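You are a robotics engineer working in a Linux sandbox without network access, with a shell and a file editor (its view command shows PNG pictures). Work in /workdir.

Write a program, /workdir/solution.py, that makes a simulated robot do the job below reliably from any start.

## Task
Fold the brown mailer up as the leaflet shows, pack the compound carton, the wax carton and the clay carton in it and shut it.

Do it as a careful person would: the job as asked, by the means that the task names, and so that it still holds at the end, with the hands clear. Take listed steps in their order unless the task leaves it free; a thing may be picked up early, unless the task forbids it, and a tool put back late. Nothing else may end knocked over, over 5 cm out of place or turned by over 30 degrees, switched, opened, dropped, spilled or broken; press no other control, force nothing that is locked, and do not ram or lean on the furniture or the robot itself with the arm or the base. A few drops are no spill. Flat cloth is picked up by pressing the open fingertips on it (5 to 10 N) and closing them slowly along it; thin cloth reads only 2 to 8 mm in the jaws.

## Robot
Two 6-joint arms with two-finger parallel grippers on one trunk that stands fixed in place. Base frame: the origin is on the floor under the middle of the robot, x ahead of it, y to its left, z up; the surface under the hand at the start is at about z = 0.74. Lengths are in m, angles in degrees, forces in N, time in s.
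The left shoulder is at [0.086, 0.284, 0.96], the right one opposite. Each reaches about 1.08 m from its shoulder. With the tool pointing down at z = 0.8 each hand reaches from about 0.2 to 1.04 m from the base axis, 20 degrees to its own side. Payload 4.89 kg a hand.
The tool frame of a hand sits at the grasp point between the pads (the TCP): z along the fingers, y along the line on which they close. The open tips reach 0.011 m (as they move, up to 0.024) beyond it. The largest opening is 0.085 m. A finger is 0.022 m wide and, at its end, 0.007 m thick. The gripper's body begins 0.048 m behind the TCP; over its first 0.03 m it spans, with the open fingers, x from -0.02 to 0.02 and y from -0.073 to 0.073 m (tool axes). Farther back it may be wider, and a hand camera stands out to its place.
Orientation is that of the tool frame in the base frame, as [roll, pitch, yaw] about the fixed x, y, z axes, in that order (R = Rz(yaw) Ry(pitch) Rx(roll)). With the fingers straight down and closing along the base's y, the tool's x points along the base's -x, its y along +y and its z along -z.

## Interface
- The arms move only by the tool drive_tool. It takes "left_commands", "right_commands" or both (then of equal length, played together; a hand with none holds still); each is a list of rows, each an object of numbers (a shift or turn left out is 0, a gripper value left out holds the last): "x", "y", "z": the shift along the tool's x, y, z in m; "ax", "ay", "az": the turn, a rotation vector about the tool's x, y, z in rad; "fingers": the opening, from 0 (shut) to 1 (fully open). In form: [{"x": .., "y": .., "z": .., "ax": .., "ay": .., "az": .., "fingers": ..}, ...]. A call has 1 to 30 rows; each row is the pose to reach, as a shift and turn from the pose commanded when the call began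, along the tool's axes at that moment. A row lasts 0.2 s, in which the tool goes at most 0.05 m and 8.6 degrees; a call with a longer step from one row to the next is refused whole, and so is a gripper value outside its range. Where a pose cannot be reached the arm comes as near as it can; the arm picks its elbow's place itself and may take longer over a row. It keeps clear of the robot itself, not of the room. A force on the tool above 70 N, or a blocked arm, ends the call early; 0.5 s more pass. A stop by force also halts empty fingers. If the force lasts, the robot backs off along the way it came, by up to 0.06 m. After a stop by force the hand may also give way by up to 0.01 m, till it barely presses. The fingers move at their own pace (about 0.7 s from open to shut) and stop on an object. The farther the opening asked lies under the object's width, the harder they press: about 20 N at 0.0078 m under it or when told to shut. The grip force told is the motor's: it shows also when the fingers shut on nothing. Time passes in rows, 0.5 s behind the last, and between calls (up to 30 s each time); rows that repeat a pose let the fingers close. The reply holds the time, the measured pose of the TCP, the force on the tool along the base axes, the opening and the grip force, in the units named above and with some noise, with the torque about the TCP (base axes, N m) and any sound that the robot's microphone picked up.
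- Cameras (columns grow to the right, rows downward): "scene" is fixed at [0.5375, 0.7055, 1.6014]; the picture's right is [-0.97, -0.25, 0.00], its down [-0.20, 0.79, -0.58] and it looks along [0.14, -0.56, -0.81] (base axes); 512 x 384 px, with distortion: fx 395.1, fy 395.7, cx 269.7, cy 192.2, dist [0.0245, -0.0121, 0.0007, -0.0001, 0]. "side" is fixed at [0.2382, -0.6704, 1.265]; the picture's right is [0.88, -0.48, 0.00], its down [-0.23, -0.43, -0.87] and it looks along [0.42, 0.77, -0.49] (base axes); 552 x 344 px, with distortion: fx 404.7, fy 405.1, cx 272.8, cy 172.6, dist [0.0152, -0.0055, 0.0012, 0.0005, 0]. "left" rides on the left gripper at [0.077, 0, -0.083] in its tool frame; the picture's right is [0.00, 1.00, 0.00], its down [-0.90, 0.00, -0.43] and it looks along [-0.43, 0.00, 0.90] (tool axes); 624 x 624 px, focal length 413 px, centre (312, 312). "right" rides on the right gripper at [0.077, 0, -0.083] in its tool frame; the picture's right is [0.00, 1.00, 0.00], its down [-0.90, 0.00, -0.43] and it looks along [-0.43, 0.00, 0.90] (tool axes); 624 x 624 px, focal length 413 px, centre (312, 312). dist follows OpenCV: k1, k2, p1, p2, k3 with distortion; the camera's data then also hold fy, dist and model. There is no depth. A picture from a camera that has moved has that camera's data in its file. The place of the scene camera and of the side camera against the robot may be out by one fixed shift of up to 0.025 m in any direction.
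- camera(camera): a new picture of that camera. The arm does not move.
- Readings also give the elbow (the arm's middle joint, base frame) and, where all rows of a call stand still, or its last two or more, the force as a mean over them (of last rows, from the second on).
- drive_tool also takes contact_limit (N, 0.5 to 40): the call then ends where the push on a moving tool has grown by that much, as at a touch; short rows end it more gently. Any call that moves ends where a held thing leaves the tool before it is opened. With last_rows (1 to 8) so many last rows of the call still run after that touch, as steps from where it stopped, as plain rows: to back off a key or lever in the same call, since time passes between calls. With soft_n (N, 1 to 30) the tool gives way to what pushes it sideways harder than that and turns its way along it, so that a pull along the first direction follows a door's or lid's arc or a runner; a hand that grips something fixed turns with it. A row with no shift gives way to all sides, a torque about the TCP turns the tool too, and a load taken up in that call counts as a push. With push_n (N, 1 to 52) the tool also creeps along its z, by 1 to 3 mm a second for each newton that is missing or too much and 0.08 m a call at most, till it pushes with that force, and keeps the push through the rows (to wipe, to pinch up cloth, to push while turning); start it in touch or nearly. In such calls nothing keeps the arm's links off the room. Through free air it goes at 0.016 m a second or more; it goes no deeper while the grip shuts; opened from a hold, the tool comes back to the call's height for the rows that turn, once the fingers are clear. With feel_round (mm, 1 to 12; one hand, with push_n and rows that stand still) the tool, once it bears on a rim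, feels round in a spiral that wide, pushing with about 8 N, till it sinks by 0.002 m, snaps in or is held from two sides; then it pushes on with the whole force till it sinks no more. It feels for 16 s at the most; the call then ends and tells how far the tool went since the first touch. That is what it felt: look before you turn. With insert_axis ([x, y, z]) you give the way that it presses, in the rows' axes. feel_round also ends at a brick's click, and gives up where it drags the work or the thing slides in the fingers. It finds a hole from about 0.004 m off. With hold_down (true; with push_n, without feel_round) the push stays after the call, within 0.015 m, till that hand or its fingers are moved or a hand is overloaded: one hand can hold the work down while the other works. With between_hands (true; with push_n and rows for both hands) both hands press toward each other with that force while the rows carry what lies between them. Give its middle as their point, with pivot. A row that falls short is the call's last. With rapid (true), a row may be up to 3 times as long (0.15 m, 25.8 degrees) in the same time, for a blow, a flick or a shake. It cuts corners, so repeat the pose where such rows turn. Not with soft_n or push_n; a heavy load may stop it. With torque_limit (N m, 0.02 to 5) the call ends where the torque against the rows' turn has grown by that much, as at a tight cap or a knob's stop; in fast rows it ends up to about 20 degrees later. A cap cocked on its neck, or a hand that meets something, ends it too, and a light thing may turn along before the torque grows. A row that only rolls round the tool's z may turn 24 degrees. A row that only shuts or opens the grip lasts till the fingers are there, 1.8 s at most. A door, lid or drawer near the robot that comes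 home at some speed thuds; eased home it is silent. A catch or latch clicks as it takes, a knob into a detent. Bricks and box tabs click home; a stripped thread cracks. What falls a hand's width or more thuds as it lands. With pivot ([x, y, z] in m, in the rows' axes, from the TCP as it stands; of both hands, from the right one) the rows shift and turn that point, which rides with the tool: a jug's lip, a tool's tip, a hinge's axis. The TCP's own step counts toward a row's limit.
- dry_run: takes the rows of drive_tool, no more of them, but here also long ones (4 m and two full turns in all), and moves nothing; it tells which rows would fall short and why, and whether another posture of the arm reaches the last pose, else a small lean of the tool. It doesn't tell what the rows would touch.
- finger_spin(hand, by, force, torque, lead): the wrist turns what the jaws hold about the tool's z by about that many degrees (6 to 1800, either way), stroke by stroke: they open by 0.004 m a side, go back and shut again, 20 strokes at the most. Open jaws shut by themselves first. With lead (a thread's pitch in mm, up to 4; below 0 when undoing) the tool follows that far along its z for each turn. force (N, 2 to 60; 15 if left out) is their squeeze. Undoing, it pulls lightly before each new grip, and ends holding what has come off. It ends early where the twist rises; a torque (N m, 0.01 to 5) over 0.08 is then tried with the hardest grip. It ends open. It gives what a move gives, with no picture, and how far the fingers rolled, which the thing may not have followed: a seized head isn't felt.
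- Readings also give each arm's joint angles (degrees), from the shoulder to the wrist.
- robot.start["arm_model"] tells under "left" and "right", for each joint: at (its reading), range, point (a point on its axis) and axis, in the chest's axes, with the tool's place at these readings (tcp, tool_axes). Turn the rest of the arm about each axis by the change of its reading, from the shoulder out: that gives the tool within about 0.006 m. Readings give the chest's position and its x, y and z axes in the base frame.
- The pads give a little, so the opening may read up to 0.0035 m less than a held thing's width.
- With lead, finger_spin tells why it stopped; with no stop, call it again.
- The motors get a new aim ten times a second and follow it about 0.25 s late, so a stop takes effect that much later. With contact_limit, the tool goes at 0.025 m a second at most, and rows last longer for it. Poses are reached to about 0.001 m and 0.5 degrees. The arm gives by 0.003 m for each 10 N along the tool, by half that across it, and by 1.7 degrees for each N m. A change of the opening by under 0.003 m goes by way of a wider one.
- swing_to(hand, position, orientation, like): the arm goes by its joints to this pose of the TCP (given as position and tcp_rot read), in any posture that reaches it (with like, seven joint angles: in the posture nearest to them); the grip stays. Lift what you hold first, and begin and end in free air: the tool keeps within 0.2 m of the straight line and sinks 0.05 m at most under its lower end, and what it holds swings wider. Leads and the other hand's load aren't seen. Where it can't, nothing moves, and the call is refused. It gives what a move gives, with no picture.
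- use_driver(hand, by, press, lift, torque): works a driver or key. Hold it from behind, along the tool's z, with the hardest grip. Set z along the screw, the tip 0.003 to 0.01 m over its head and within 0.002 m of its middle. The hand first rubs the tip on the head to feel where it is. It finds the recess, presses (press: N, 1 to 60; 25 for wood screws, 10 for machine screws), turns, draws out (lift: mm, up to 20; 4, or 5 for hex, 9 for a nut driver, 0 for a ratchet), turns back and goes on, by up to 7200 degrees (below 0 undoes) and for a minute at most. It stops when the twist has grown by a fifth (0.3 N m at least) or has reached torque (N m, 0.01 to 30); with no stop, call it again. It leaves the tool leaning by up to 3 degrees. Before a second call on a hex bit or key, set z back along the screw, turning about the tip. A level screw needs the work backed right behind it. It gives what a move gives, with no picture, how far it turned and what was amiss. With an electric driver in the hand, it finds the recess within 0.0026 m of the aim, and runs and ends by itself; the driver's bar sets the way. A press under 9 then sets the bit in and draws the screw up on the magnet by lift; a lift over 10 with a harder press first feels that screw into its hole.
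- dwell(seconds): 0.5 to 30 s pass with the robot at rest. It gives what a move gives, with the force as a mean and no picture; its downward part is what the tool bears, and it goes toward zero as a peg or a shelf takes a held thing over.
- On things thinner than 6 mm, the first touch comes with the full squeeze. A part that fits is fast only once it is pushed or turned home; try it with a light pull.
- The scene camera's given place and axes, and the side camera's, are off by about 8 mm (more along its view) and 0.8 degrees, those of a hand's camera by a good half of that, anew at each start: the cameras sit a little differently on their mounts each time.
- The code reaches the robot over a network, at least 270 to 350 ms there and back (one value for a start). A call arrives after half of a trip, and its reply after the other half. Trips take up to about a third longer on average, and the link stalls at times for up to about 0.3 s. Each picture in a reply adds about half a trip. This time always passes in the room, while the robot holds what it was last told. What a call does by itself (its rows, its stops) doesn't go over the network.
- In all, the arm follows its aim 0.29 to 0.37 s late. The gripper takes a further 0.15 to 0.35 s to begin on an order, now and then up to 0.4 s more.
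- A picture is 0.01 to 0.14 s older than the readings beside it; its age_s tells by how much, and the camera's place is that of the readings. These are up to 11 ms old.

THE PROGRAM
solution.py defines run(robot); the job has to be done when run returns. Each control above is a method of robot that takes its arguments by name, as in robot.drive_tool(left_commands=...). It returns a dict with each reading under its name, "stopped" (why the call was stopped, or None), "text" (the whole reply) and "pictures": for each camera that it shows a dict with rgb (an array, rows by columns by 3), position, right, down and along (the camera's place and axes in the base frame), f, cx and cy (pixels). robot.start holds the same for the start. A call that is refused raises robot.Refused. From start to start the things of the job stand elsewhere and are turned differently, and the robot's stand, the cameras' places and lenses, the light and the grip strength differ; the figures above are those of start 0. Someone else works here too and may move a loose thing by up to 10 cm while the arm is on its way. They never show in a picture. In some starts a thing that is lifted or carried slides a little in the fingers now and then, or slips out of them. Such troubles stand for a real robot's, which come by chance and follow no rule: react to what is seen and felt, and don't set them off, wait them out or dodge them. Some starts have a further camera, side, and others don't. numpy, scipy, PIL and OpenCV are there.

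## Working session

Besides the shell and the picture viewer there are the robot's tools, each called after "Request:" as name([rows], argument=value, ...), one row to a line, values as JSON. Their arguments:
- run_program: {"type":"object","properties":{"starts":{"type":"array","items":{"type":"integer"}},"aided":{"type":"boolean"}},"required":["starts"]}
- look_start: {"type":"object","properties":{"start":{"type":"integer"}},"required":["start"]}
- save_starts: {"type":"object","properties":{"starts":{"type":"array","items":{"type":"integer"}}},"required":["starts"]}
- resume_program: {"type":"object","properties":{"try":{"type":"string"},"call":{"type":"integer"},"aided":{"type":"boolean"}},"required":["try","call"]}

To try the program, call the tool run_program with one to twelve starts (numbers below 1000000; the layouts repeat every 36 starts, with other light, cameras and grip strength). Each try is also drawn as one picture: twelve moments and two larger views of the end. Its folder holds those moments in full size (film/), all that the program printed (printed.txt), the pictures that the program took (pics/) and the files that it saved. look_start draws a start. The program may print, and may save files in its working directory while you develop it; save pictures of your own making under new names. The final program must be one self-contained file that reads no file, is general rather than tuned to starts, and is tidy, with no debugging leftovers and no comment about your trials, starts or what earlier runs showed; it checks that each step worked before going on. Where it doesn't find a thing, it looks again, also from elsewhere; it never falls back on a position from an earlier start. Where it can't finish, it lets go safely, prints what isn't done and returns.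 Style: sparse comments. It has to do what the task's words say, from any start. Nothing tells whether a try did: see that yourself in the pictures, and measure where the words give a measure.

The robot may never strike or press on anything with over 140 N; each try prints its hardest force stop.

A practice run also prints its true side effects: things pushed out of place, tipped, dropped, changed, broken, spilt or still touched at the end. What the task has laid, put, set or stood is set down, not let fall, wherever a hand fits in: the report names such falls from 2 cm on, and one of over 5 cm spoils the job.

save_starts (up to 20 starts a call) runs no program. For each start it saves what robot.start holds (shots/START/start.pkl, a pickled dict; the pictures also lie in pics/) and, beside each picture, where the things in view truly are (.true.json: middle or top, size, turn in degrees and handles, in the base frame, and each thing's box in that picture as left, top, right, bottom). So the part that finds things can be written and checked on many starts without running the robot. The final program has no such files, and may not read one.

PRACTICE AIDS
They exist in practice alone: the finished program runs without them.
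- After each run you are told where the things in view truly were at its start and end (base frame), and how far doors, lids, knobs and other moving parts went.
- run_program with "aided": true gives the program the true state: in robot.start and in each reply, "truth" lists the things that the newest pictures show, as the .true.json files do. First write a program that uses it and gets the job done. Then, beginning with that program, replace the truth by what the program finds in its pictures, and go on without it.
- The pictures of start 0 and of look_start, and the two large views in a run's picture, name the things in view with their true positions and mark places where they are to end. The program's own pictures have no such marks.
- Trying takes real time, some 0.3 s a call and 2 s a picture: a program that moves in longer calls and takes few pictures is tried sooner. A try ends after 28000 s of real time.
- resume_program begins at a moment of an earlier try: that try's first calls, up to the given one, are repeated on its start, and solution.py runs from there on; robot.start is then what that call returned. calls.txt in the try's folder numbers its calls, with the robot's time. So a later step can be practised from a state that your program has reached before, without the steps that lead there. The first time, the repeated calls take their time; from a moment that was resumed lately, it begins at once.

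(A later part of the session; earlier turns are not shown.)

```bash
cd /workdir; cat dev/see.py; cat dev/aid.py; cat dev/s.sh dev/b.sh
```

```text
TABLE = 740
CARTONS = {'compound': (115, 36, 18), 'wax': (75, 50, 17), 'clay': (85, 45, 16)}
DYE = {'compound': (-12, .3), 'wax': (204, .15), 'clay': (115, .22)}
FINGERS = np.array([(0, 624), (0, 560), (165, 450), (215, 455), (235, 370), (270, 345), (355, 345), (390, 370), (410, 455), (460, 450), (624, 560), (624, 624)])


def oblong(x0, x1, y0, y1):
    return [(x0, y0), (x1, y0), (x1, y1), (x0, y1)]


def blank():
    """Each panel of the flat blank: its parent, a point on its crease, the crease's direction and its outline."""
    panels = {'base': (None, (0, 0), (1, 0), oblong(-108.2, 108.2, -69, 69)),
              'front': ('base', (0, -69), (-1, 0), oblong(-105, 105, -144, -69)),
              'back': ('base', (0, 69), (1, 0), oblong(-105, 105, 69, 144)),
              'lid': ('back', (0, 144), (1, 0), oblong(-97, 97, 144, 278.5)),
              'tuck': ('lid', (0, 278.5), (1, 0), [(-92, 278.5), (92, 278.5), (92, 326), (86, 340), (72, 346.5), (-72, 346.5), (-86, 340), (-92, 326)])}
    ear = np.array([(105, 72.5), (166, 72.5), (168.5, 75), (168.5, 127), (144, 140), (105, 142)])
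    wing = [(97, 146), (108, 148), (120, 154), (135, 168), (150, 186), (162, 204), (162, 249), (97, 271)]
    for s, side in HAND.items():
        for name, parent, x, outline in (('front ear', 'front', 105, ear * (1, -1)), ('back ear', 'back', 105, ear), ('wing', 'lid', 97, wing),
                                         ('outer', 'base', 108.2, oblong(108.2, 183.2, -70.5, 70.5)),
                                         ('top', side + ' outer', 183.2, oblong(183.2, 190.1, -66, 66)),
                                         ('inner', side + ' top', 190.1, [(190.1, -66), (263.3, -63.5), (263.3, 63.5), (190.1, 66)])):
            panels[f'{side} {name}'] = parent, (s * x, 0), (0, -s), np.multiply(outline, (s, 1))
    return panels


def border(outline):
    """Points along a panel's edge, each on both faces and a little farther along."""
    points = []
    for a, b in zip(outline, np.roll(outline, -1, 0)):
        length = np.linalg.norm(b - a)
        n = max(1, int(length / 8))
        for k in range(n):
            p = a + (b - a) * (k + .5) / n
            points.append([(*p, 1.5), (*p, -1.5), (*p + (b - a) / length, 1.5)])
    return np.array(points)


PANELS = blank()
BORDERS = {name: border(np.array(panel[3], float)) for name, panel in PANELS.items()}


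def folded(pose, angles):
    """Turn and shift of each panel, for the mailer at (x, y, yaw) with its creases bent by these angles."""
    placed = {None: (cv2.Rodrigues(np.radians([0., 0, pose[2]]))[0], np.r_[pose[:2], TABLE + 1.5])}
    for name, (parent, point, axis, _) in PANELS.items():
        R, t = placed[parent]
        if angles.get(name):
            Q, p = cv2.Rodrigues(np.radians(angles[name]) * np.r_[axis, 0.])[0], np.r_[point, 0]
            R, t = R @ Q, t + R @ (p - Q @ p)
        placed[name] = R, t
    return placed


def faces(placed):
    return [np.array([(*p, z) for z in (-1.5, 1.5) for p in PANELS[name][3]]) @ placed[name][0].T + placed[name][1] for name in PANELS]


def sample(image, uv):
    uv = uv.astype(np.float32)
    return cv2.remap(image, uv[..., 0], uv[..., 1], cv2.INTER_LINEAR)


class View:
    """A hand camera's picture. `error` is that camera's shift (mm) and turn (degrees) on its mount."""

    def __init__(self, picture, error):
        self.error = error
        self.place = 1000 * np.array(picture['position'])
        self.axes = Rot.from_matrix([picture[k] for k in ('right', 'down', 'along')]).as_matrix()
        self.f, self.centre = picture['f'], np.array([picture['cx'], picture['cy']]) - .5
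        rgb = cv2.GaussianBlur(np.asarray(picture['rgb'], np.float32), (0, 0), .7)
        self.clear = cv2.fillPoly(np.ones(rgb.shape[:2], np.uint8), [FINGERS], 0).astype(np.float32)
        white = np.median(rgb[rgb[..., 2] >= np.percentile(rgb[..., 2], 88)], 0)
        self.tone = np.log(rgb / white + .04).astype(np.float32)
        self.brown = self.tone[..., 0] - self.tone[..., 2]

    def project(self, points, error=None):
        error = self.error if error is None else error
        q = ((points - self.place) @ self.axes.T - error[:3]) @ cv2.Rodrigues(np.radians(error[3:]))[0]
        return self.f * q[..., :2] / np.maximum(q[..., 2:], 1) + self.centre

    def ground(self, uv, z):
        ray = np.r_[(uv - self.centre) / self.f, 1] @ self.axes
        return (self.place + ray * (z - self.place[2]) / ray[2])[:2]

    def silhouette(self, placed):
        mask = np.zeros(self.brown.shape, np.uint8)
        for face in faces(placed):
            cv2.fillConvexPoly(mask, cv2.convexHull((self.project(face) * 16).astype(np.int32)), 1, shift=4)
        return mask.astype(np.float32)

    def edges(self, placed, reach):
        """Pair points of the model's silhouette with the nearest step from brown card to paler ground."""
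        local = np.concatenate(list(BORDERS.values()))
        panel = np.repeat(np.arange(len(PANELS)), [len(b) for b in BORDERS.values()])
        uv = self.project(np.concatenate([b @ placed[name][0].T + placed[name][1] for name, b in BORDERS.items()]))
        tangent = uv[:, 2] - uv[:, 0]
        normal = tangent[:, ::-1] * (1, -1) / np.linalg.norm(tangent, axis=1, keepdims=True).clip(1e-6)
        local, panel, uv, normal = np.r_[local, local], np.r_[panel, panel], np.r_[uv, uv], np.r_[normal, -normal]
        every, face = np.arange(len(uv)), np.einsum('ijk,ik->ij', uv[:, :2], normal).argmax(1)
        local, uv = local[every, face], uv[every, face]

        def across(image, offsets):
            return sample(image, uv[:, None] + np.array(offsets)[:, None] * normal[:, None])
        inside = across(self.silhouette(placed), [-5, -3, 2, 4, 7]) > .5
        due = (inside == [1, 1, 0, 0, 0]).all(1) & (across(self.clear, [-reach - 2, reach + 2]) > .9).all(1)
        offsets = np.arange(-reach - 2, reach + 3)
        brown, blue = across(self.brown, offsets), across(self.tone[..., 2].copy(), offsets)
        step = brown[:, :-2] - brown[:, 2:]
        k = (step[:, 1:-1] * (1 - .4 * np.abs(offsets[2:-2]) / reach)).argmax(1) + 1
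        a, b, c = (step[every, k + d] for d in (-1, 0, 1))
        shift = offsets[k + 1] + np.clip((c - a) / 2 / (2 * b - a - c).clip(1e-6), -1, 1)
        due &= across(self.tone[..., 2].copy(), [4, 7]).max(1) > -1.6
        found = due & (b > .13) & (brown[every, k + 3] < .3) & (blue[every, k + 3] > blue[every, k - 1])
        return panel[found], local[found], normal[found], (uv + shift[:, None] * normal)[found], due.sum()

    def cartons(self, name, floor=TABLE):
        """Frames of the patches that have this carton's colour and outline, the best first."""
        (hue, level), size = DYE[name], CARTONS[name]
        dye, stray = np.moveaxis((self.tone[..., ::2] - self.tone[..., 1:2]) @ turn2(hue), 2, 0)
        dye *= np.abs(stray) < .4 * dye + .015
        near = cv2.dilate((dye > level).astype(np.uint8), np.ones((19, 19))) > 0
        glare = self.tone.min(2) > .16
        mask = cv2.morphologyEx(((near & (dye > level / 2.5) | glare) * self.clear).astype(np.uint8), cv2.MORPH_CLOSE, np.ones((9, 9)))
        ways = np.array([(cos(a), sin(a)) for a in range(0, 360, 10)]).T
        corners = np.array([(x, y, z) for x in (-.5, .5) for y in (-.5, .5) for z in (0, 1)]) * size
        found = []
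        for patch in cv2.findContours(mask, cv2.RETR_EXTERNAL, cv2.CHAIN_APPROX_SIMPLE)[0]:
            if cv2.contourArea(patch) < 200 or near[patch[:, 0, 1], patch[:, 0, 0]].mean() < .3:
                continue
            span = (patch[:, 0] @ ways).max(0)

            def misfit(p):
                return (self.project(np.c_[corners[:, :2] @ turn2(p[2]).T + p[:2], corners[:, 2] + floor]) @ ways).max(0) - span
            middle = self.ground(patch[:, 0].mean(0), floor + size[2])
            fit = min((least_squares(misfit, [*middle, yaw]) for yaw in (0, 60, 120)), key=lambda fit: fit.cost)
            off = np.sqrt(np.mean(fit.fun ** 2)) * np.linalg.norm(self.place - [*fit.x[:2], floor]) / self.f
            if off < 7:
                found.append((off, Frame(fit.x, fit.x[2], floor)))
        return sorted(found, key=lambda f: f[0])


def fit_mailer(views, pose, angles=None, loose=None, reaches=(14, 7, 4), mounts=()):
    """Fit the pose, the `loose` angles (name: spread) and the `mounts` (camera errors) to the silhouettes."""
    angles, loose = dict(angles or {}), loose or {}
    prior = np.r_[pose, [angles.get(name, 0) for name in loose], np.zeros(6 * len(mounts))]
    spread = np.r_[40, 40, 10, list(loose.values()), [5, 5, 9, .5, .5, .5] * len(mounts)]
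    x, first = prior.copy(), 3 + len(loose)

    def model(x):
        return folded(x[:3], {**angles, **dict(zip(loose, x[3:]))})

    def misfit(x):
        placed = model(x)
        R, t = (np.array([placed[name][k] for name in PANELS]) for k in (0, 1))
        errors = {id(e): x[first + 6 * k:first + 6 * k + 6] for k, e in enumerate(mounts)}
        return np.concatenate([((view.project(np.einsum('nij,nj->ni', R[panel], local) + t[panel], errors.get(id(view.error))) - uv) * normal).sum(1)
                               for view, (panel, local, normal, uv, _) in zip(views, pairs)])
    for reach in reaches:
        pairs = [view.edges(model(x), reach) for view in views]
        x = least_squares(lambda x: np.r_[misfit(x), (x - prior) / spread], x, loss='cauchy', f_scale=reach / 5, x_scale=spread, max_nfev=25).x
        for k, error in enumerate(mounts):
            error[:] = x[first + 6 * k:first + 6 * k + 6]
    good = (np.abs(misfit(x)) < 1.5).sum()
    return x[:3], {**angles, **dict(zip(loose, x[3:]))}, good, good / max(1, sum(p[4] for p in pairs))


GRID = np.stack(np.meshgrid(np.arange(152., 1250, 4), np.arange(-750., 750, 4), indexing='ij'), -1)


def cell(xy):
    return np.round((np.asarray(xy) - GRID[0, 0]) / 4).astype(int)


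def from_above(view, image):
    """The image laid on the table's grid, and where it was in sight."""
    uv = view.project(np.dstack([GRID, np.full(GRID.shape[:2], TABLE)]))
    return sample(image, uv), sample(view.clear, uv) > .99


def footprint(pose, offset=0):
    mask = np.zeros(GRID.shape[:2], np.uint8)
    for face in faces(folded(pose, {})):
        cv2.fillConvexPoly(mask, cv2.convexHull(cell(face[:, :2] + offset)[:, ::-1].astype(np.int32)), 1)
    return mask


def find_blank(views):
    """Rough pose of the flat blank, wherever it lies."""
    votes = 0
    for view in views:
        brown, seen = from_above(view, view.brown)
        votes = votes + seen * np.where((brown > .3) & (brown < 1.1), 1, -1)
    votes = np.pad(np.sign(votes).astype(np.float32), 90)
    middle, best = cell((700, 0)), (-np.inf, None)
    for yaw in range(0, 360, 3):
        shape = footprint((*GRID[tuple(middle)], yaw))[middle[0] - 90:middle[0] + 91, middle[1] - 90:middle[1] + 91]
        scores = cv2.matchTemplate(votes, 2. * shape.astype(np.float32) - cv2.dilate(shape, np.ones((9, 9))), cv2.TM_CCORR)
        at = np.unravel_index(scores.argmax(), scores.shape)
        best = max(best, (scores[at], (*GRID[at], yaw)))
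    return np.array(best[1])


def table_edge(views):
    """x of the table's near edge: the longest step from dark floor to pale top."""
    steps = 0
    for view in views:
        (blue, seen), (brown, _) = from_above(view, view.tone[..., 2].copy()), from_above(view, view.brown)
        seen &= np.abs(brown) < .3
        steps = steps + (np.clip(blue[2:] - blue[:-2], 0, .3) * seen[2:] * seen[:-2]).sum(1)
    return GRID[1 + steps[:cell((680, 0))[0]].argmax(), 0, 0]

np.set_printoptions(precision=1, suppress=True, linewidth=200)
SHORT = {'front wall': 'F', 'back wall': 'B', 'lid': 'Lid', 'tuck flap': 'Tk', 'left front ear': 'lfe', 'right front ear': 'rfe', 'left back ear': 'lbe', 'right back ear': 'rbe',
         'left outer wall': 'lO', 'right outer wall': 'rO', 'left wall top': 'lT', 'right wall top': 'rT', 'left inner wall': 'lI', 'right inner wall': 'rI', 'left lid wing': 'lW', 'right lid wing': 'rW'}
def things(r):
    t = r.get('truth') or []
    if isinstance(t, dict): t = t['things']
    return {x['name']: x for x in t}
def true_frame(r, name='brown mailer'):
    m = things(r)[name]; return Frame(np.array(m['centre']) * 1000, m['yaw'], 740)
SEEN = {}; FINE = False
def log(self, tag, snap=0, **kw):
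    g, B = self.arms, self.box
    r = g.last; T = things(r)
    s = f"{r['time_s']:5.0f} {tag:8s}"
    for h in (-1, 1):
        if self.holder and self.holder[0] == h and tag != 'hold': continue
        s += f" {HAND[h][0]}({' '.join(f'{v:.1f}' if i == 2 else f'{v:.0f}' for i, v in enumerate(B.local(g.tip(h))))}) f({' '.join(f'{v:.1f}' for v in B.unturn(g.force(h)))})" + (f' g{g.gap(h):.1f}' if g.gap(h) > 2 else '') if np.linalg.norm(g.force(h)) > .9 or B.local(g.tip(h))[2] < 150 else ''
    now = {v: round(T['brown mailer ' + k]['now'], 1 if FINE else None) for k, v in SHORT.items() if 'brown mailer ' + k in T}
    s += ' | ' + ' '.join(f'{k}{v}' for k, v in now.items() if SEEN.get(k, 0) != v); SEEN.update(now)
    m = T.get('brown mailer')
    if m: s += f" | off {B.local(np.array(m['centre']) * 1000)[:2].round()} {m['yaw'] - B.yaw:.0f}" + (f" tilt{m['tilt']}" if m['tilt'] else '')
    s += ''.join(f' {k}={v}' for k, v in r.items() if 'sound' in k or 'heard' in k)
    if r['stopped'] and 'as much as' not in r['stopped']: s += ' STOP ' + r['stopped'][:60]
    if type(g.robot).__name__ == 'Sim':
        s += '  T ' + ' '.join(f"{k.replace(' ', '')}={max(v):.0f}" for k, v in g.robot.touched.items() if not k.endswith('base')); g.robot.touched = {}
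        if snap: g.robot.snap(tag, **kw)
    elif snap > 1: g.picture('scene')
    print(s)
Job.log = log

def fix(j):
    t = true_frame(j.arms.last); d = t.origin[:2] - j.box.origin[:2]
    if np.abs(d).max() > 2 or abs(t.yaw - j.box.yaw) > .6: print('      fix', j.box.unturn(np.r_[d, 0])[:2], t.yaw - j.box.yaw)
    j.box.origin[:2] += d; j.box.yaw = t.yaw
    if j.holder: j.holder[2][:] += d
def aided_lift(self, *a, f=Job.lift_edge):
    self.follow(); fix(self); return f(self, *a)
Job.lift_edge = aided_lift

def guarded(f):
    def g(robot):
        try: f(robot)
        except Exception as e:
            import traceback; print('EXC', repr(e)[:300], [t.name for t in traceback.extract_tb(e.__traceback__)][2:])
    return g
#!/bin/bash
export OMP_NUM_THREADS=1 OPENBLAS_NUM_THREADS=1; cd /workdir; dev/b.sh $1; POSE=${POSE:-"(0.62,0,-90)"} python3 dev/sim.py dev/t.py ${2:-6}
#!/bin/bash
# b.sh tail [real]: build dev/t.py (or solution.py)
cd /workdir/dev; cat core.py see.py fold.py aid.py $1 > t.py; [ "$2" = real ] && cp t.py ../solution.py; true
```

```bash
cd /workdir/dev; for f in e5 e7 e8 e9 e10 e11 e12 e13; do echo "## $f"; cat $f.py; done; cat vt.py v3.py v4.py
```

```text
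## e5
def run(robot):
    j = Job(robot); j.box = true_frame(robot.start)
    j.slide([Frame((625, 0), -90, 740)]); fix(j)
    j.front_wall(); fix(j)
    j.back_wall(); fix(j)
    j.release(); j.go(-1, (230, 0, 130, 90, 18, 0, 70), (200, -10, 140, 90, 15)); j.hold_base(-1, 40); fix(j)
    j.ears(1)
    j.swap(1); fix(j)
    j.ears(-1)
    j.side_lift(-1)
run = guarded(run)
## e7
def rest(j):
    j.release(); j.go(-1, (60, -5, 130, 90, 15)); fix(j)
    j.hold_ears(-1); fix(j)
    if not j.side_wall(1): return
    j.go(-1, (250, -20, 170, 0, 30), (250, -10, 45, 0, 45)); j.log('free')
    j.side_wall(-1)
    j.arms.go(-1, np.r_[j.arms.aim[-1][:6], 26], wait=2); j.release(); j.go(-1, (105, -10, 110, 0, 0, 0, 26))
    j.both({s: [(230, -40, 180, 0, 15)] for s in HAND}, wait=1); j.log('end', 2)
def run(robot):
    j = Job(robot); j.box = true_frame(robot.start); j.arms.aim[1][6] = 0; j.arms.aim[-1][6] = 0; j.arms.asked = {1: 0, -1: 0}
    if type(robot).__name__ == 'Sim':
        j.holder = 1, j.arms.tip(1)[:2], j.box.origin[:2].copy(), 40
        j.side_raise(-1)
        j.go(-1, (250, -10, 170, 0, 25))
        j.release(); j.both({1: [(60, -5, 130, 90, 15), (230, -20, 140, 0, 30)], -1: [(250, -10, 170, 0, 25), (120, -10, 180, 90, 15)]}); j.hold_base(-1, 40); fix(j)
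        j.side_lift(1); j.side_raise(1)
    else: j.holder = -1, j.arms.tip(-1)[:2], j.box.origin[:2].copy(), 40
    rest(j)
run = guarded(run)
## e8
def cart(j): print({n[:4]: (*j.box.local(np.array(t['centre']) * 1000).round().tolist(), round(t['yaw'] - j.box.yaw)) for n, t in things(j.arms.last).items() if 'carton' in n})
def pack(j):
    for n, s, x, aside in ('compound', -1, 32, 64), ('wax', 1, 32, 57), ('clay', 1, -7, 0):
        if not j.grasp(s, true_frame(j.arms.robot.start, n + ' carton'), CARTONS[n]): raise Failed(n)
        j.put_in(s, CARTONS[n], x, aside)
        if n != 'wax': j.go(s, (230, -40, 180, 0, 15))
        cart(j); fix(j)
def lid(j):
    j.hold_wall(-1); j.wing(1)
    j.release(); j.go(-1, (200, -60, 160, 45, 25)); j.hold_wall(1); fix(j); j.wing(-1); j.tuck(-1)
    j.release(); j.go(1, (200, -20, 140, 90, 40)); fix(j); j.shut(-1); cart(j)
def run(robot):
    j = Job(robot); j.box = true_frame(robot.start)
    pack(j); lid(j)
run = guarded(run)
## e9
def cart(j): print({n[:4]: (*j.box.local(np.array(t['centre']) * 1000).round().tolist(), round(t['yaw'] - j.box.yaw)) for n, t in things(j.arms.last).items() if 'carton' in n})
def pack(j):
    for n, s, x, aside in ('compound', -1, 32, 64), ('wax', 1, 32, 57), ('clay', 1, -7, 0):
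        if not j.grasp(s, true_frame(j.arms.robot.start, n + ' carton'), CARTONS[n]): raise Failed(n)
        j.put_in(s, CARTONS[n], x, aside)
        if n != 'wax': j.go(s, (230, -40, 180, 0, 15))
        cart(j); fix(j)
def lid(j):
    j.hold_wall(-1); j.wing(1)
    j.release(); j.go(-1, (200, -60, 160, 45, 25)); j.hold_wall(1); fix(j); j.wing(-1); j.tuck(-1)
    j.release(); j.go(1, (200, -20, 140, 90, 40)); fix(j); j.shut(-1); cart(j)
def run(robot):
    j = Job(robot); j.box = true_frame(robot.start); j.arms.aim[-1][6] = 66
    j.holder = -1, j.arms.tip(-1)[:2], j.box.origin[:2].copy(), 40
    j.hold_wall = lambda s, f=j.hold_wall: s == 1 and f(s)
    lid(j)
## e10
def run(robot):
    j = Job(robot); j.box = true_frame(robot.start); s = -1; j.arms.aim[1][6] = 0
    T = things(robot.start); print({k[13:]: j.box.local(np.array(v['centre']) * 1000).round().tolist() for k, v in T.items() if 'tuck' in k or k.endswith('lid')}, j.tip(-1), j.arms.aim[-1])
    on_tuck = lambda lid, tuck: HINGE + 134.5 * upright(lid) + 38 * upright(lid + tuck) + 1.5 * upright(lid + tuck - 90)
    def leading(lid, tuck, rise=0): return 0, *on_tuck(lid, tuck) + (35, rise), 90, 0, 0, 70
    for p in (0, 0, 290, 90, 0, 0, 70), leading(0, 45, 40), leading(0, 45, 12), *(leading(a, t) for a, t in ((0, 50), (0, 60), (2, 70), (10, 73))):
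        j.go(s, p, wait=1, step=10); print(np.round(p[1:3]), j.tip(s), end=' '); j.log('p'); print(j.arms.last['text'][:100] if j.arms.last['stopped'] else '', end='')
run = guarded(run)
## e11
def run(robot):
    j = Job(robot); j.box = true_frame(robot.start); j.arms.aim[-1][6] = 66
    j.holder = -1, j.arms.tip(-1)[:2], j.box.origin[:2].copy(), 40
    j.wing(1)
    j.release(); j.go(-1, (200, -60, 160, 45, 25)); j.hold_wall(1); fix(j); j.wing(-1); j.tuck(-1)
    j.release(); j.go(1, (200, -20, 140, 90, 40))
## e12
import os
def run(robot):
    j = Job(robot); j.box = true_frame(robot.start); j.arms.aim[-1][6] = 60
    dy, dz = eval(os.environ.get('D', '0,0')); j.box.origin += j.box.vector((0, dy, dz))
    tr = []; t0 = robot.tick
    def tick(*a):
        t0(*a); tr.append((*robot.local('tuck flap', (0, 346.5))[1:], *np.degrees([robot.d.joint(n).qpos[0] for n in ('lid', 'tuck flap')])))
    robot.tick = tick
    if 'D' in os.environ: j.log = lambda *a: 0
    j.shut(-1); tr = np.array(tr); k = np.argmax(tr[:, 1] < 78)
    print('D', dy, dz, 'entry Y', tr[k], 'max tuck', tr[:, 3].max().round(), 'end', tr[-1, 2:])
## e13
def run(robot):
    j = Job(robot); j.box = Frame((0, 0), -90, 740)
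    for p in (230, 430, 550, 0, 0, -8), (160, 600, 330, 90, 0, 0), (200, 600, 330, 0, 10, 0), (150, 600, 330, -90, 25, 0):
        j.both({s: [p] for s in HAND}, wait=2)
        if p[3] or p[2] > 400:
            for s in HAND: j.arms.picture(HAND[s])
        print(j.arms.last['time_s'], j.tip(1), j.tip(-1))
run = guarded(run)
import sys, glob, json, time, pickle
exec(open('/workdir/dev/core.py').read() + open('/workdir/dev/see.py').read())
np.set_printoptions(precision=2, suppress=True, linewidth=200)
def load(f):
    p = json.load(open(f[:-4] + '.json')); p['rgb'] = cv2.imread(f)[..., ::-1]; return p
def hand_files(run): return sorted(f for f in glob.glob(f'/workdir/runs/{run}/pics/*.png') if f.endswith(('left.png', 'right.png')) and '/000_' not in f)
def truth(k): return {t['name']: t for f in glob.glob(f'/workdir/shots/{k}/pics/*.true.json') for t in json.load(open(f))['things']}
def overlay(v, pose, angles={}, rgb=None, reach=4):
    im = np.ascontiguousarray((np.clip(np.exp(v.tone), 0, 1.2) * 200).astype(np.uint8)[..., ::-1]); P = folded(pose, angles)
    c = cv2.findContours(v.silhouette(P).astype(np.uint8), cv2.RETR_LIST, cv2.CHAIN_APPROX_NONE)[0]; cv2.drawContours(im, c, -1, (255, 0, 255), 1)
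    for p in v.edges(P, reach)[3]: cv2.circle(im, tuple(np.round(p).astype(int)), 2, (0, 160, 0), -1)
    return im
exec(open('/workdir/dev/vt.py').read())
R = {n: [] for n in CARTONS}
for k in range(36):
    T = truth(k)
    for h in ('left', 'right'):
        v = View(load(f'/workdir/shots/{k}/pics/000_{h}.png'), np.zeros(6)); v.clear[330:] = 0; v.clear[:330] = 1
        for n in CARTONS:
            t = T.get(n + ' carton'); F = v.cartons(n)
            if not t: continue
            c = np.array(t['centre']) * 1000; u = v.project(c)
            vis = 60 < u[0] < 564 and 60 < u[1] < 270
            for o, f in F:
                d = np.linalg.norm(f.origin[:2] - c[:2])
                if d > 40: print('false', k, h, n, round(o, 1), f.origin)
                elif vis: R[n].append((k, round(o, 1), round(d), round(wrap(f.yaw - t['yaw'], 180))))
            if vis and not F: print('missed', k, h, n, u)
for n in R: print(n, R[n])
exec(open('/workdir/dev/vt.py').read())
R = {n: [] for n in list(CARTONS) + ['card']}; ims=[]
for k in range(36):
    T = truth(k)
    for h in ('left', 'right'):
        v = View(load(f'/workdir/shots/{k}/pics/000_{h}.png'), np.zeros(6))
        for n in R:
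            t = T.get(n + ' carton' if n != 'card' else 'brown mailer')
            if not t: continue
            c = np.array(t['centre']) * 1000; u = v.project(c + [0, 0, 8]).astype(int)
            if 40 < u[0] < 584 and 40 < u[1] < 290:
                P = v.tone[u[1]-18:u[1]+18, u[0]-18:u[0]+18].reshape(-1, 3); C = P[:, [0, 2]] - P[:, [1]]; s = np.linalg.norm(C, axis=1)
                R[n].append(np.median(C[s > np.percentile(s, 65)], 0))
                if n == 'wax': ims.append((np.clip(np.exp(v.tone[u[1]-40:u[1]+40, u[0]-40:u[0]+40]), 0, 1.2) * 200).astype(np.uint8)[..., ::-1])
for n in R:
    A = np.array(R[n]); print(n, len(A), 'hue', np.percentile(np.degrees(np.arctan2(A[:, 1], A[:, 0])) % 360 if n == 'wax' else np.degrees(np.arctan2(A[:, 1], A[:, 0])), [0, 10, 50, 90, 100]).round(), 'sat', np.percentile(np.linalg.norm(A, axis=1), [0, 10, 50, 100]))
cv2.imwrite('m2.png', np.vstack([np.hstack(ims[:11]), np.hstack(ims[11:22])]))
```

```bash
cd /workdir/dev; sed -n 120,312p sim.py
```

```text
        s.names = [n for n in P if n != 'base']
        s.jid = np.array([m.joint(n).id for n in s.names]); s.qa = m.jnt_qposadr[s.jid]; s.w = np.array([P[n][4] for n in s.names], float)
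        s.mx = np.full(len(s.names), 5.)
        s.arm = {h: Arm(S['arm_model'][h]) for h in HANDS}; s.S = S
        s.cmd, s.fing, s.fcur, s.hold, s.F, s.bid = {}, {}, {}, {}, {}, {}
        for h in HANDS:
            p = np.array(S[h + '_position']); R = Rot.from_euler('xyz', S[h + '_tcp_rot'], degrees=True)
            d.joint(h).qpos[:] = np.r_[p, R.as_quat(scalar_first=True)]
            s.cmd[h] = (p, R.as_matrix()); s.fing[h] = s.fcur[h] = 1.; s.hold[h] = None; s.F[h] = np.zeros(3); s.bid[h] = m.body(h).id
            a = m.joint(h).dofadr[0]; m.dof_damping[a:a + 3] = 110; m.dof_damping[a + 3:a + 6] = 1.2
        s.touched = {}; s.frames = []; s.sound = []; s.warned = {}; s.ncall = 0; s.fmax = 0; s.rng = np.random.default_rng(start); s.Tq = {}
        mujoco.mj_forward(m, d); s.tick(); s.start = s.reply(None); s.start['arm_model'] = S['arm_model']; s.start['pictures'] = S['pictures']
    def warn(s, k, msg):
        if s.d.time - s.warned.get(k, -9) > float(os.environ.get("GAP", 1.5)): print(f'      !! {s.d.time:.1f}', msg)
        s.warned[k] = s.d.time
    def tick(s, arms=True):
        """0.02 s"""
        m, d = s.m, s.d
        th = np.degrees(d.qpos[s.qa]); s.mx = np.maximum(s.mx, th); r = rest_of(s.mx)
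        fl = np.clip(s.mx / 25, 0, 1) * .02 / 210; m.dof_frictionloss[m.jnt_dofadr[s.jid]] = fl * s.w; m.jnt_stiffness[s.jid] = (np.interp(s.mx, *ENV) - fl) * s.w / np.radians(s.mx - r); m.qpos_spring[s.qa] = np.radians(r)
        for i, h in enumerate(HANDS):
            s.fcur[h] += np.clip(s.fing[h] - s.fcur[h], -.03, .03)
            w = s.fcur[h] * .0854 - (.008 if s.fing[h] == 0 else 0)
            d.ctrl[i] = np.arcsin(.037 / .0575) - np.arcsin((w / 2 - .0056) / .0575)
        for k in range(5):
            for h in HANDS:
                b = s.bid[h]; p, R = s.cmd[h]
                u = np.r_[p[:2] - (.06, .42 if h == 'left' else -.42), 0]; p = p + u / np.linalg.norm(u) * 1.2e-4 * s.F[h][2]
                F = 3000 * (p - d.xpos[b]); tq = 34 * cv2.Rodrigues(R @ d.xmat[b].reshape(3, 3).T)[0].ravel()
                d.xfrc_applied[b, :3] = F; d.xfrc_applied[b, 3:] = tq
            mujoco.mj_step(m, d, 2)
        Fs = {h: np.zeros(3) for h in HANDS}; f6 = np.zeros(6)
        root = m.body_rootid[m.geom_bodyid]; g = d.contact.geom
        if d.ncon:
            for h in HANDS:
                for i in np.nonzero((root[g] == s.bid[h]).any(1))[0]:
                    mujoco.mj_contactForce(m, d, i, f6); f = d.contact.frame[i].reshape(3, 3).T @ f6[:3]
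                    k = int(root[g[i, 1]] == s.bid[h]); Fs[h] += f if k else -f
                    if m.geom_bodyid[g[i, k]] == s.bid[h] and f6[0] > .3: s.warn(h + 'body', f'{h} hand body geom {g[i,k]-m.body_geomadr[s.bid[h]]} touches {m.geom(g[i,1-k]).name} {f6[0]:.1f}N')
                    if f6[0] > float(os.environ.get('TRACE', 1e9)) and not s.hold[h]: s.warn(h + 'tr', f'{h} geom {g[i,k]} {m.body(m.geom_bodyid[g[i,k]]).name} on {m.geom(g[i,1-k]).name} {f6[0]:.0f}N at {(d.body("base").xmat.reshape(3,3).T @ (d.contact.pos[i] - d.body("base").xpos) * 1000).round()} n {(d.body("base").xmat.reshape(3,3).T @ d.contact.frame[i][:3]).round(1)} tool {(d.body(h).xmat.reshape(3,3).T @ (d.contact.pos[i] - d.body(h).xpos) * 1000).round()}')
                    if f6[0] > .15: s.touched.setdefault(h[0] + ('' if m.geom(g[i, k]).name else '*') + ':' + (m.geom(g[i, 1 - k]).name or m.body(m.geom_bodyid[g[i, 1 - k]]).name), []).append(f6[0])
                    if m.geom(g[i, 1 - k]).name == 'table' and not m.geom(g[i, k]).name and f6[0] > .3: s.warn(h + 'tab', f'{h} knuckle on table')
            for i in np.nonzero((m.body_mocapid[m.geom_bodyid[g]] >= 0).any(1))[0]:
                s.warn('link', 'arm link touches ' + ' '.join(m.body(m.geom_bodyid[x]).name for x in g[i]))
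        for h in HANDS:
            s.F[h] = .5 * s.F[h] + .5 * Fs[h]; s.fmax = max(s.fmax, np.linalg.norm(s.F[h]))
            if s.hold[h]:
                n, ax = s.hold[h]; s.cmd[h] = (s.cmd[h][0] + ax * np.clip((n + s.F[h] @ ax) * .001, -.02, .02) * .02, s.cmd[h][1])
        for n, sg in (('right', 1), ('left', -1)):
            if not d.eq_active[m.equality(n + 'O').id]:
                tip = s.local(n + ' inner wall', (263.3 * sg, 0))
                if abs(tip[0] * sg - 101.3) < 2.5 and tip[2] < 4.5:
                    for k in 'OTI': d.eq_active[m.equality(n + k).id] = 1
                    s.sound += ['click'] * 2
        if arms and round(d.time / .02) % 5 == 0: s.place_arms()
    def local(s, n, xy):
        d = s.d; b = d.body(n); p = b.xpos + b.xmat.reshape(3, 3) @ np.r_[xy, 0] / 1000; B = d.body('base')
        return B.xmat.reshape(3, 3).T @ (p - B.xpos) * 1000
    def place_arms(s):
        segs = {}
        for h in HANDS:
            A = s.arm[h]; e = A.ik(*s.cmd[h]); p = A.pts
            if e > .003: s.warn(h + 'reach', f'{h} out of reach {e:.3f} q={np.degrees(A.q).round()}')
            elif abs(np.sin(A.q[5])) < .25: s.warn(h + 'sing', f'{h} near wrist singularity q={np.degrees(A.q).round()}')
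            pc, Rc = s.cmd[h]; w = pc - .242 * Rc[:, 2]
            L = [(w, p[5]), (p[5], p[4]), (p[4], p[3])]
            segs[h] = [(a, b, .05) for a, b in L] + [(w, pc - .09 * Rc[:, 2], .04), (pc + Rc @ [0, .055, -.065], pc + Rc @ [0, -.055, -.065], .018), (pc + Rc @ [.085, 0, -.095], pc + Rc @ [-.05, 0, -.09], .022), (pc + .015 * Rc[:, 2], pc - .06 * Rc[:, 2], .018)]
            for k, (a, b) in enumerate(L):
                i = s.m.body(f'{h}L{k}').mocapid[0]; s.d.mocap_pos[i] = (a + b) / 2
                q = np.zeros(4); mujoco.mju_quatZ2Vec(q, b - a); s.d.mocap_quat[i] = q
        dm, i, j = min((segdist(a, b, c, e) - r - t, i, j) for i, (a, b, r) in enumerate(segs['left']) for j, (c, e, t) in enumerate(segs['right']))
        if dm < .02: s.warn('arms', f'arms within {dm*1000:.0f} mm (parts {i},{j})')
    def pose(s, h):
        b = s.d.body(h); return b.xpos.copy(), b.xmat.reshape(3, 3).copy()
    def truth(s):
        out = []; d = s.d
        for n in ['base'] + s.cartons:
            b = d.body(n); R = b.xmat.reshape(3, 3)
            out.append(dict(name='brown mailer' if n == 'base' else n, centre=b.xpos.round(3).tolist(), yaw=float(np.round(np.degrees(np.arctan2(R[1, 0], R[0, 0])), 0)), tilt=int(np.degrees(np.arccos(min(1, R[2, 2]))))))
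        return out + [dict(name='brown mailer ' + n, now=float(np.degrees(d.qpos[a]))) for n, a in zip(s.names, s.qa)]
    def reply(s, stopped, mean=None):
        r = dict(stopped=stopped, text='', time_s=round(s.d.time, 1), truth=s.truth(), pictures={})
        for h in HANDS:
            p, R = s.pose(h)
            r[h + '_position'] = p.round(4).tolist(); r[h + '_tcp_rot'] = Rot.from_matrix(R).as_euler('xyz', degrees=True).round(1).tolist()
            r[h + '_wrist_force'] = (s.F[h] + s.rng.normal(0, .2, 3)).round(1).tolist()
            if mean: r[h + '_mean force'] = s.F[h].round(2).tolist()
            r[h + '_finger_gap'] = max(0, float(2 * (.0056 + .0575 * np.sin(np.arcsin(.037 / .0575) - s.d.joint(h + 'as').qpos[0]))))
            r[h + '_joint angles'] = np.degrees(s.arm[h].q).round(1).tolist()
        if s.sound: r['heard'] = ', '.join(s.sound); s.sound = []
        return r
    def idle(s, t):
        for _ in range(int(t / .02)): s.tick()
    def dwell(s, seconds):
        s.idle(min(seconds, 2)); return s.reply(None, True)
    def drive_tool(s, left_commands=None, right_commands=None, contact_limit=None, push_n=None, insert_axis=None, hold_down=False, last_rows=None):
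        s.ncall += 1
        C = {h: c for h, c in zip(HANDS, (left_commands, right_commands)) if c}
        n = len(next(iter(C.values()))); assert n <= 30 and all(len(c) == n for c in C.values())
        rows = {h: np.array([[0.] * 6] + [[r.get(k, 0) for k in ('x', 'y', 'z', 'ax', 'ay', 'az')] for r in c]) for h, c in C.items()}
        for h, a in rows.items():
            q = Rot.from_rotvec(a[:, 3:]); dq = (q[:-1].inv() * q[1:]).as_rotvec(degrees=True)
            roll = np.linalg.norm(dq[:, :2], axis=1) < .01
            if np.linalg.norm(np.diff(a[:, :3], axis=0), axis=1).max() > .05 or (np.linalg.norm(dq, axis=1) > np.where(roll, 24, 8.6)).any(): raise Refused('row too long')
            if np.abs(a).max() > 1e-5: s.hold[h] = None
        base = {h: s.cmd[h] for h in C}; F0 = {h: s.F[h].copy() for h in HANDS}; off = {h: np.zeros(3) for h in C}; stopped = None
        for k in range(n):
            dur = .2
            if contact_limit: dur = max(dur, max(np.linalg.norm(a[k + 1, :3] - a[k, :3]) for a in rows.values()) / .025)
            for h in C:
                f = C[h][k].get('fingers')
                if f is not None:
                    if f != s.fing[h] and np.abs(rows[h][k + 1] - rows[h][k]).max() < 1e-6: dur = max(dur, .3 + .7 * abs(f - s.fcur[h]))
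                    s.fing[h] = f
            N = int(round(dur / .02))
            for j in range(1, N + 1):
                for h, a in rows.items():
                    p0, R0 = base[h]; v = a[k] + (a[k + 1] - a[k]) * j / N
                    Ra, Rb = cv2.Rodrigues(a[k, 3:])[0], cv2.Rodrigues(a[k + 1, 3:])[0]
                    R = R0 @ Ra @ cv2.Rodrigues(cv2.Rodrigues(Ra.T @ Rb)[0] * j / N)[0]
                    if push_n:
                        ax = R0 @ np.array(insert_axis, float) / np.linalg.norm(insert_axis) if insert_axis is not None else R[:, 2]
                        e = push_n + s.F[h] @ ax
                        off[h] += ax * .02 * (max(.016, e * .001) if np.linalg.norm(s.F[h]) < .1 else np.clip(e * .002, -.03, .03))
                        if hold_down: hd = (push_n, ax)
                    s.cmd[h] = (p0 + R0 @ v[:3] + off[h], R)
                s.tick()
                for h in C:
                    if contact_limit and np.linalg.norm(s.F[h] - F0[h]) > contact_limit: stopped = 'the force on the tool changed by as much as was asked'
                    if np.linalg.norm(s.F[h]) > 70: stopped = 'force over 70 N'
                if stopped: break
            if stopped: break
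        if stopped:
            for h in HANDS:
                if not s.hold[h]: s.cmd[h] = s.pose(h)
        if hold_down:
            for h in C: s.hold[h] = hd
        s.idle(.3)
        return s.reply(stopped, not stopped and n > 1 and all(np.abs(a[-1] - a[-2]).max() < 1e-9 for a in rows.values()))
    def camera(s, camera):
        return dict(pictures={camera: None}, truth=s.truth(), stopped=None)
    def snap(s, tag='', eye=(-.35, -.45, .38), f=620, at=(0, 0, .06)):
        s.frames.append(s.render(tag, eye, f, at))
    def render(s, tag, eye, f, at, W=480, H=380):
        m, d = s.m, s.d; c = d.body('base').xpos + at; e = c + eye
        z = -np.array(eye) / np.linalg.norm(eye); x = np.cross(z, [0, 0, 1]); x /= np.linalg.norm(x); y = np.cross(z, x); Rc = np.array([x, y, z])
        im = np.full((H, W, 3), 205, np.uint8); zb = np.zeros((H, W)); from scipy.spatial import ConvexHull
        if not hasattr(s, 'hulls'):
            s.hulls = {}
            for i in range(1, m.ngeom):
                t, z3 = m.geom_type[i], m.geom_size[i]; an = np.arange(10) * np.pi / 5
                if t == 7: k = m.geom_dataid[i]; v = m.mesh_vert[m.mesh_vertadr[k]:][:m.mesh_vertnum[k]]
                elif t == 6: v = np.array([[a, b, c_] for a in (-1, 1) for b in (-1, 1) for c_ in (-1, 1)]) * z3
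                else: v = np.array([[z3[0] * np.cos(a), z3[0] * np.sin(a), u * (z3[1] + (t == 3) * .03)] for a in an for u in (-1, 1)])
                hl = ConvexHull(v); s.hulls[i] = (v, hl.simplices, hl.equations[:, :3])
        ids = np.zeros((H, W), int)
        for i, (v, tri, nr) in s.hulls.items():
            if m.body_mocapid[m.geom_bodyid[i]] >= 0: continue
            R = d.geom_xmat[i].reshape(3, 3); q = (v @ R.T + d.geom_xpos[i] - e) @ Rc.T
            if q[:, 2].min() < .05: continue
            uv = q[:, :2] / q[:, 2:] * f + (W / 2, H / 2); nw = nr @ R.T; nc = nw @ Rc.T
            for t, n, n2 in zip(tri, nc, nw):
                k = n @ q[t[0]]
                if k >= -1e-9: continue
                x0, y0 = np.clip(np.floor(uv[t].min(0)).astype(int), 0, (W, H)); x1, y1 = np.clip(np.ceil(uv[t].max(0)).astype(int) + 1, 0, (W, H))
                if x1 <= x0 or y1 <= y0: continue
                mk = np.zeros((y1 - y0, x1 - x0), np.uint8); cv2.fillConvexPoly(mk, ((uv[t] - (x0, y0)) * 16).astype(np.int32), 1, 8, 4)
                iz = (n[0] * (np.arange(x0, x1)[None] - W / 2) / f + n[1] * (np.arange(y0, y1)[:, None] - H / 2) / f + n[2]) / k
                iz = np.minimum(iz, 1 / q[t, 2].min()); ok = (mk > 0) & (iz > zb[y0:y1, x0:x1])
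                zb[y0:y1, x0:x1][ok] = iz[ok]; ids[y0:y1, x0:x1][ok] = i
                im[y0:y1, x0:x1][ok] = m.geom_rgba[i][2::-1] * 255 * (.72 + .28 * n2 @ [-.45, -.2, .87])
        im[1:][ids[1:] != ids[:-1]] //= 2; im[:, 1:][ids[:, 1:] != ids[:, :-1]] //= 2
        cv2.putText(im, f'{s.d.time:.1f} {tag}', (4, 16), 0, .55, (0, 0, 200), 2)
        return im
    def save(s, fn):
        pickle.dump(({k: getattr(s, k) for k in ('mx', 'cmd', 'fing', 'fcur', 'hold', 'F')}, s.d.qpos.copy(), s.d.eq_active.copy(), s.d.time, {h: s.arm[h].q for h in HANDS}), open(fn, 'wb'))
    def load(s, fn):
        a, s.d.qpos[:], s.d.eq_active[:], s.d.time, q = pickle.load(open(fn, 'rb')); s.__dict__.update(a)
        for h in HANDS: s.arm[h].q = q[h]
        s.tick(False) if mujoco.mj_forward(s.m, s.d) is None else 0
        s.place_arms(); s.start = dict(s.start, **s.reply(None))
    def film(s, fn='/workdir/dev/m.png', cols=4):
        fr = s.frames[-16:]
        if not fr: return
        cols = min(cols, len(fr)); fr = fr + [fr[0] * 0] * (-len(fr) % cols)
        cv2.imwrite(fn, np.vstack([np.hstack(fr[k:k + cols]) for k in range(0, len(fr), cols)]))
if __name__ == '__main__':
    ns = {}; exec(compile(open(sys.argv[1]).read(), sys.argv[1], 'exec'), ns)
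    s = Sim(int(sys.argv[2]), eval(os.environ.get('POSE', 'None')), eval(os.environ.get('EDGE', 'None'))); t = time.time()
    if os.environ.get('LOAD'): s.load('/workdir/dev/' + os.environ['LOAD'] + '.state')
    try: ns['run'](s)
    finally: s.film(); print(f'robot {s.d.time:.0f}s, real {time.time()-t:.0f}s, calls {s.ncall}, fmax {s.fmax:.0f}')
    if os.environ.get('SAVE'): s.save('/workdir/dev/' + os.environ['SAVE'] + '.state')
```

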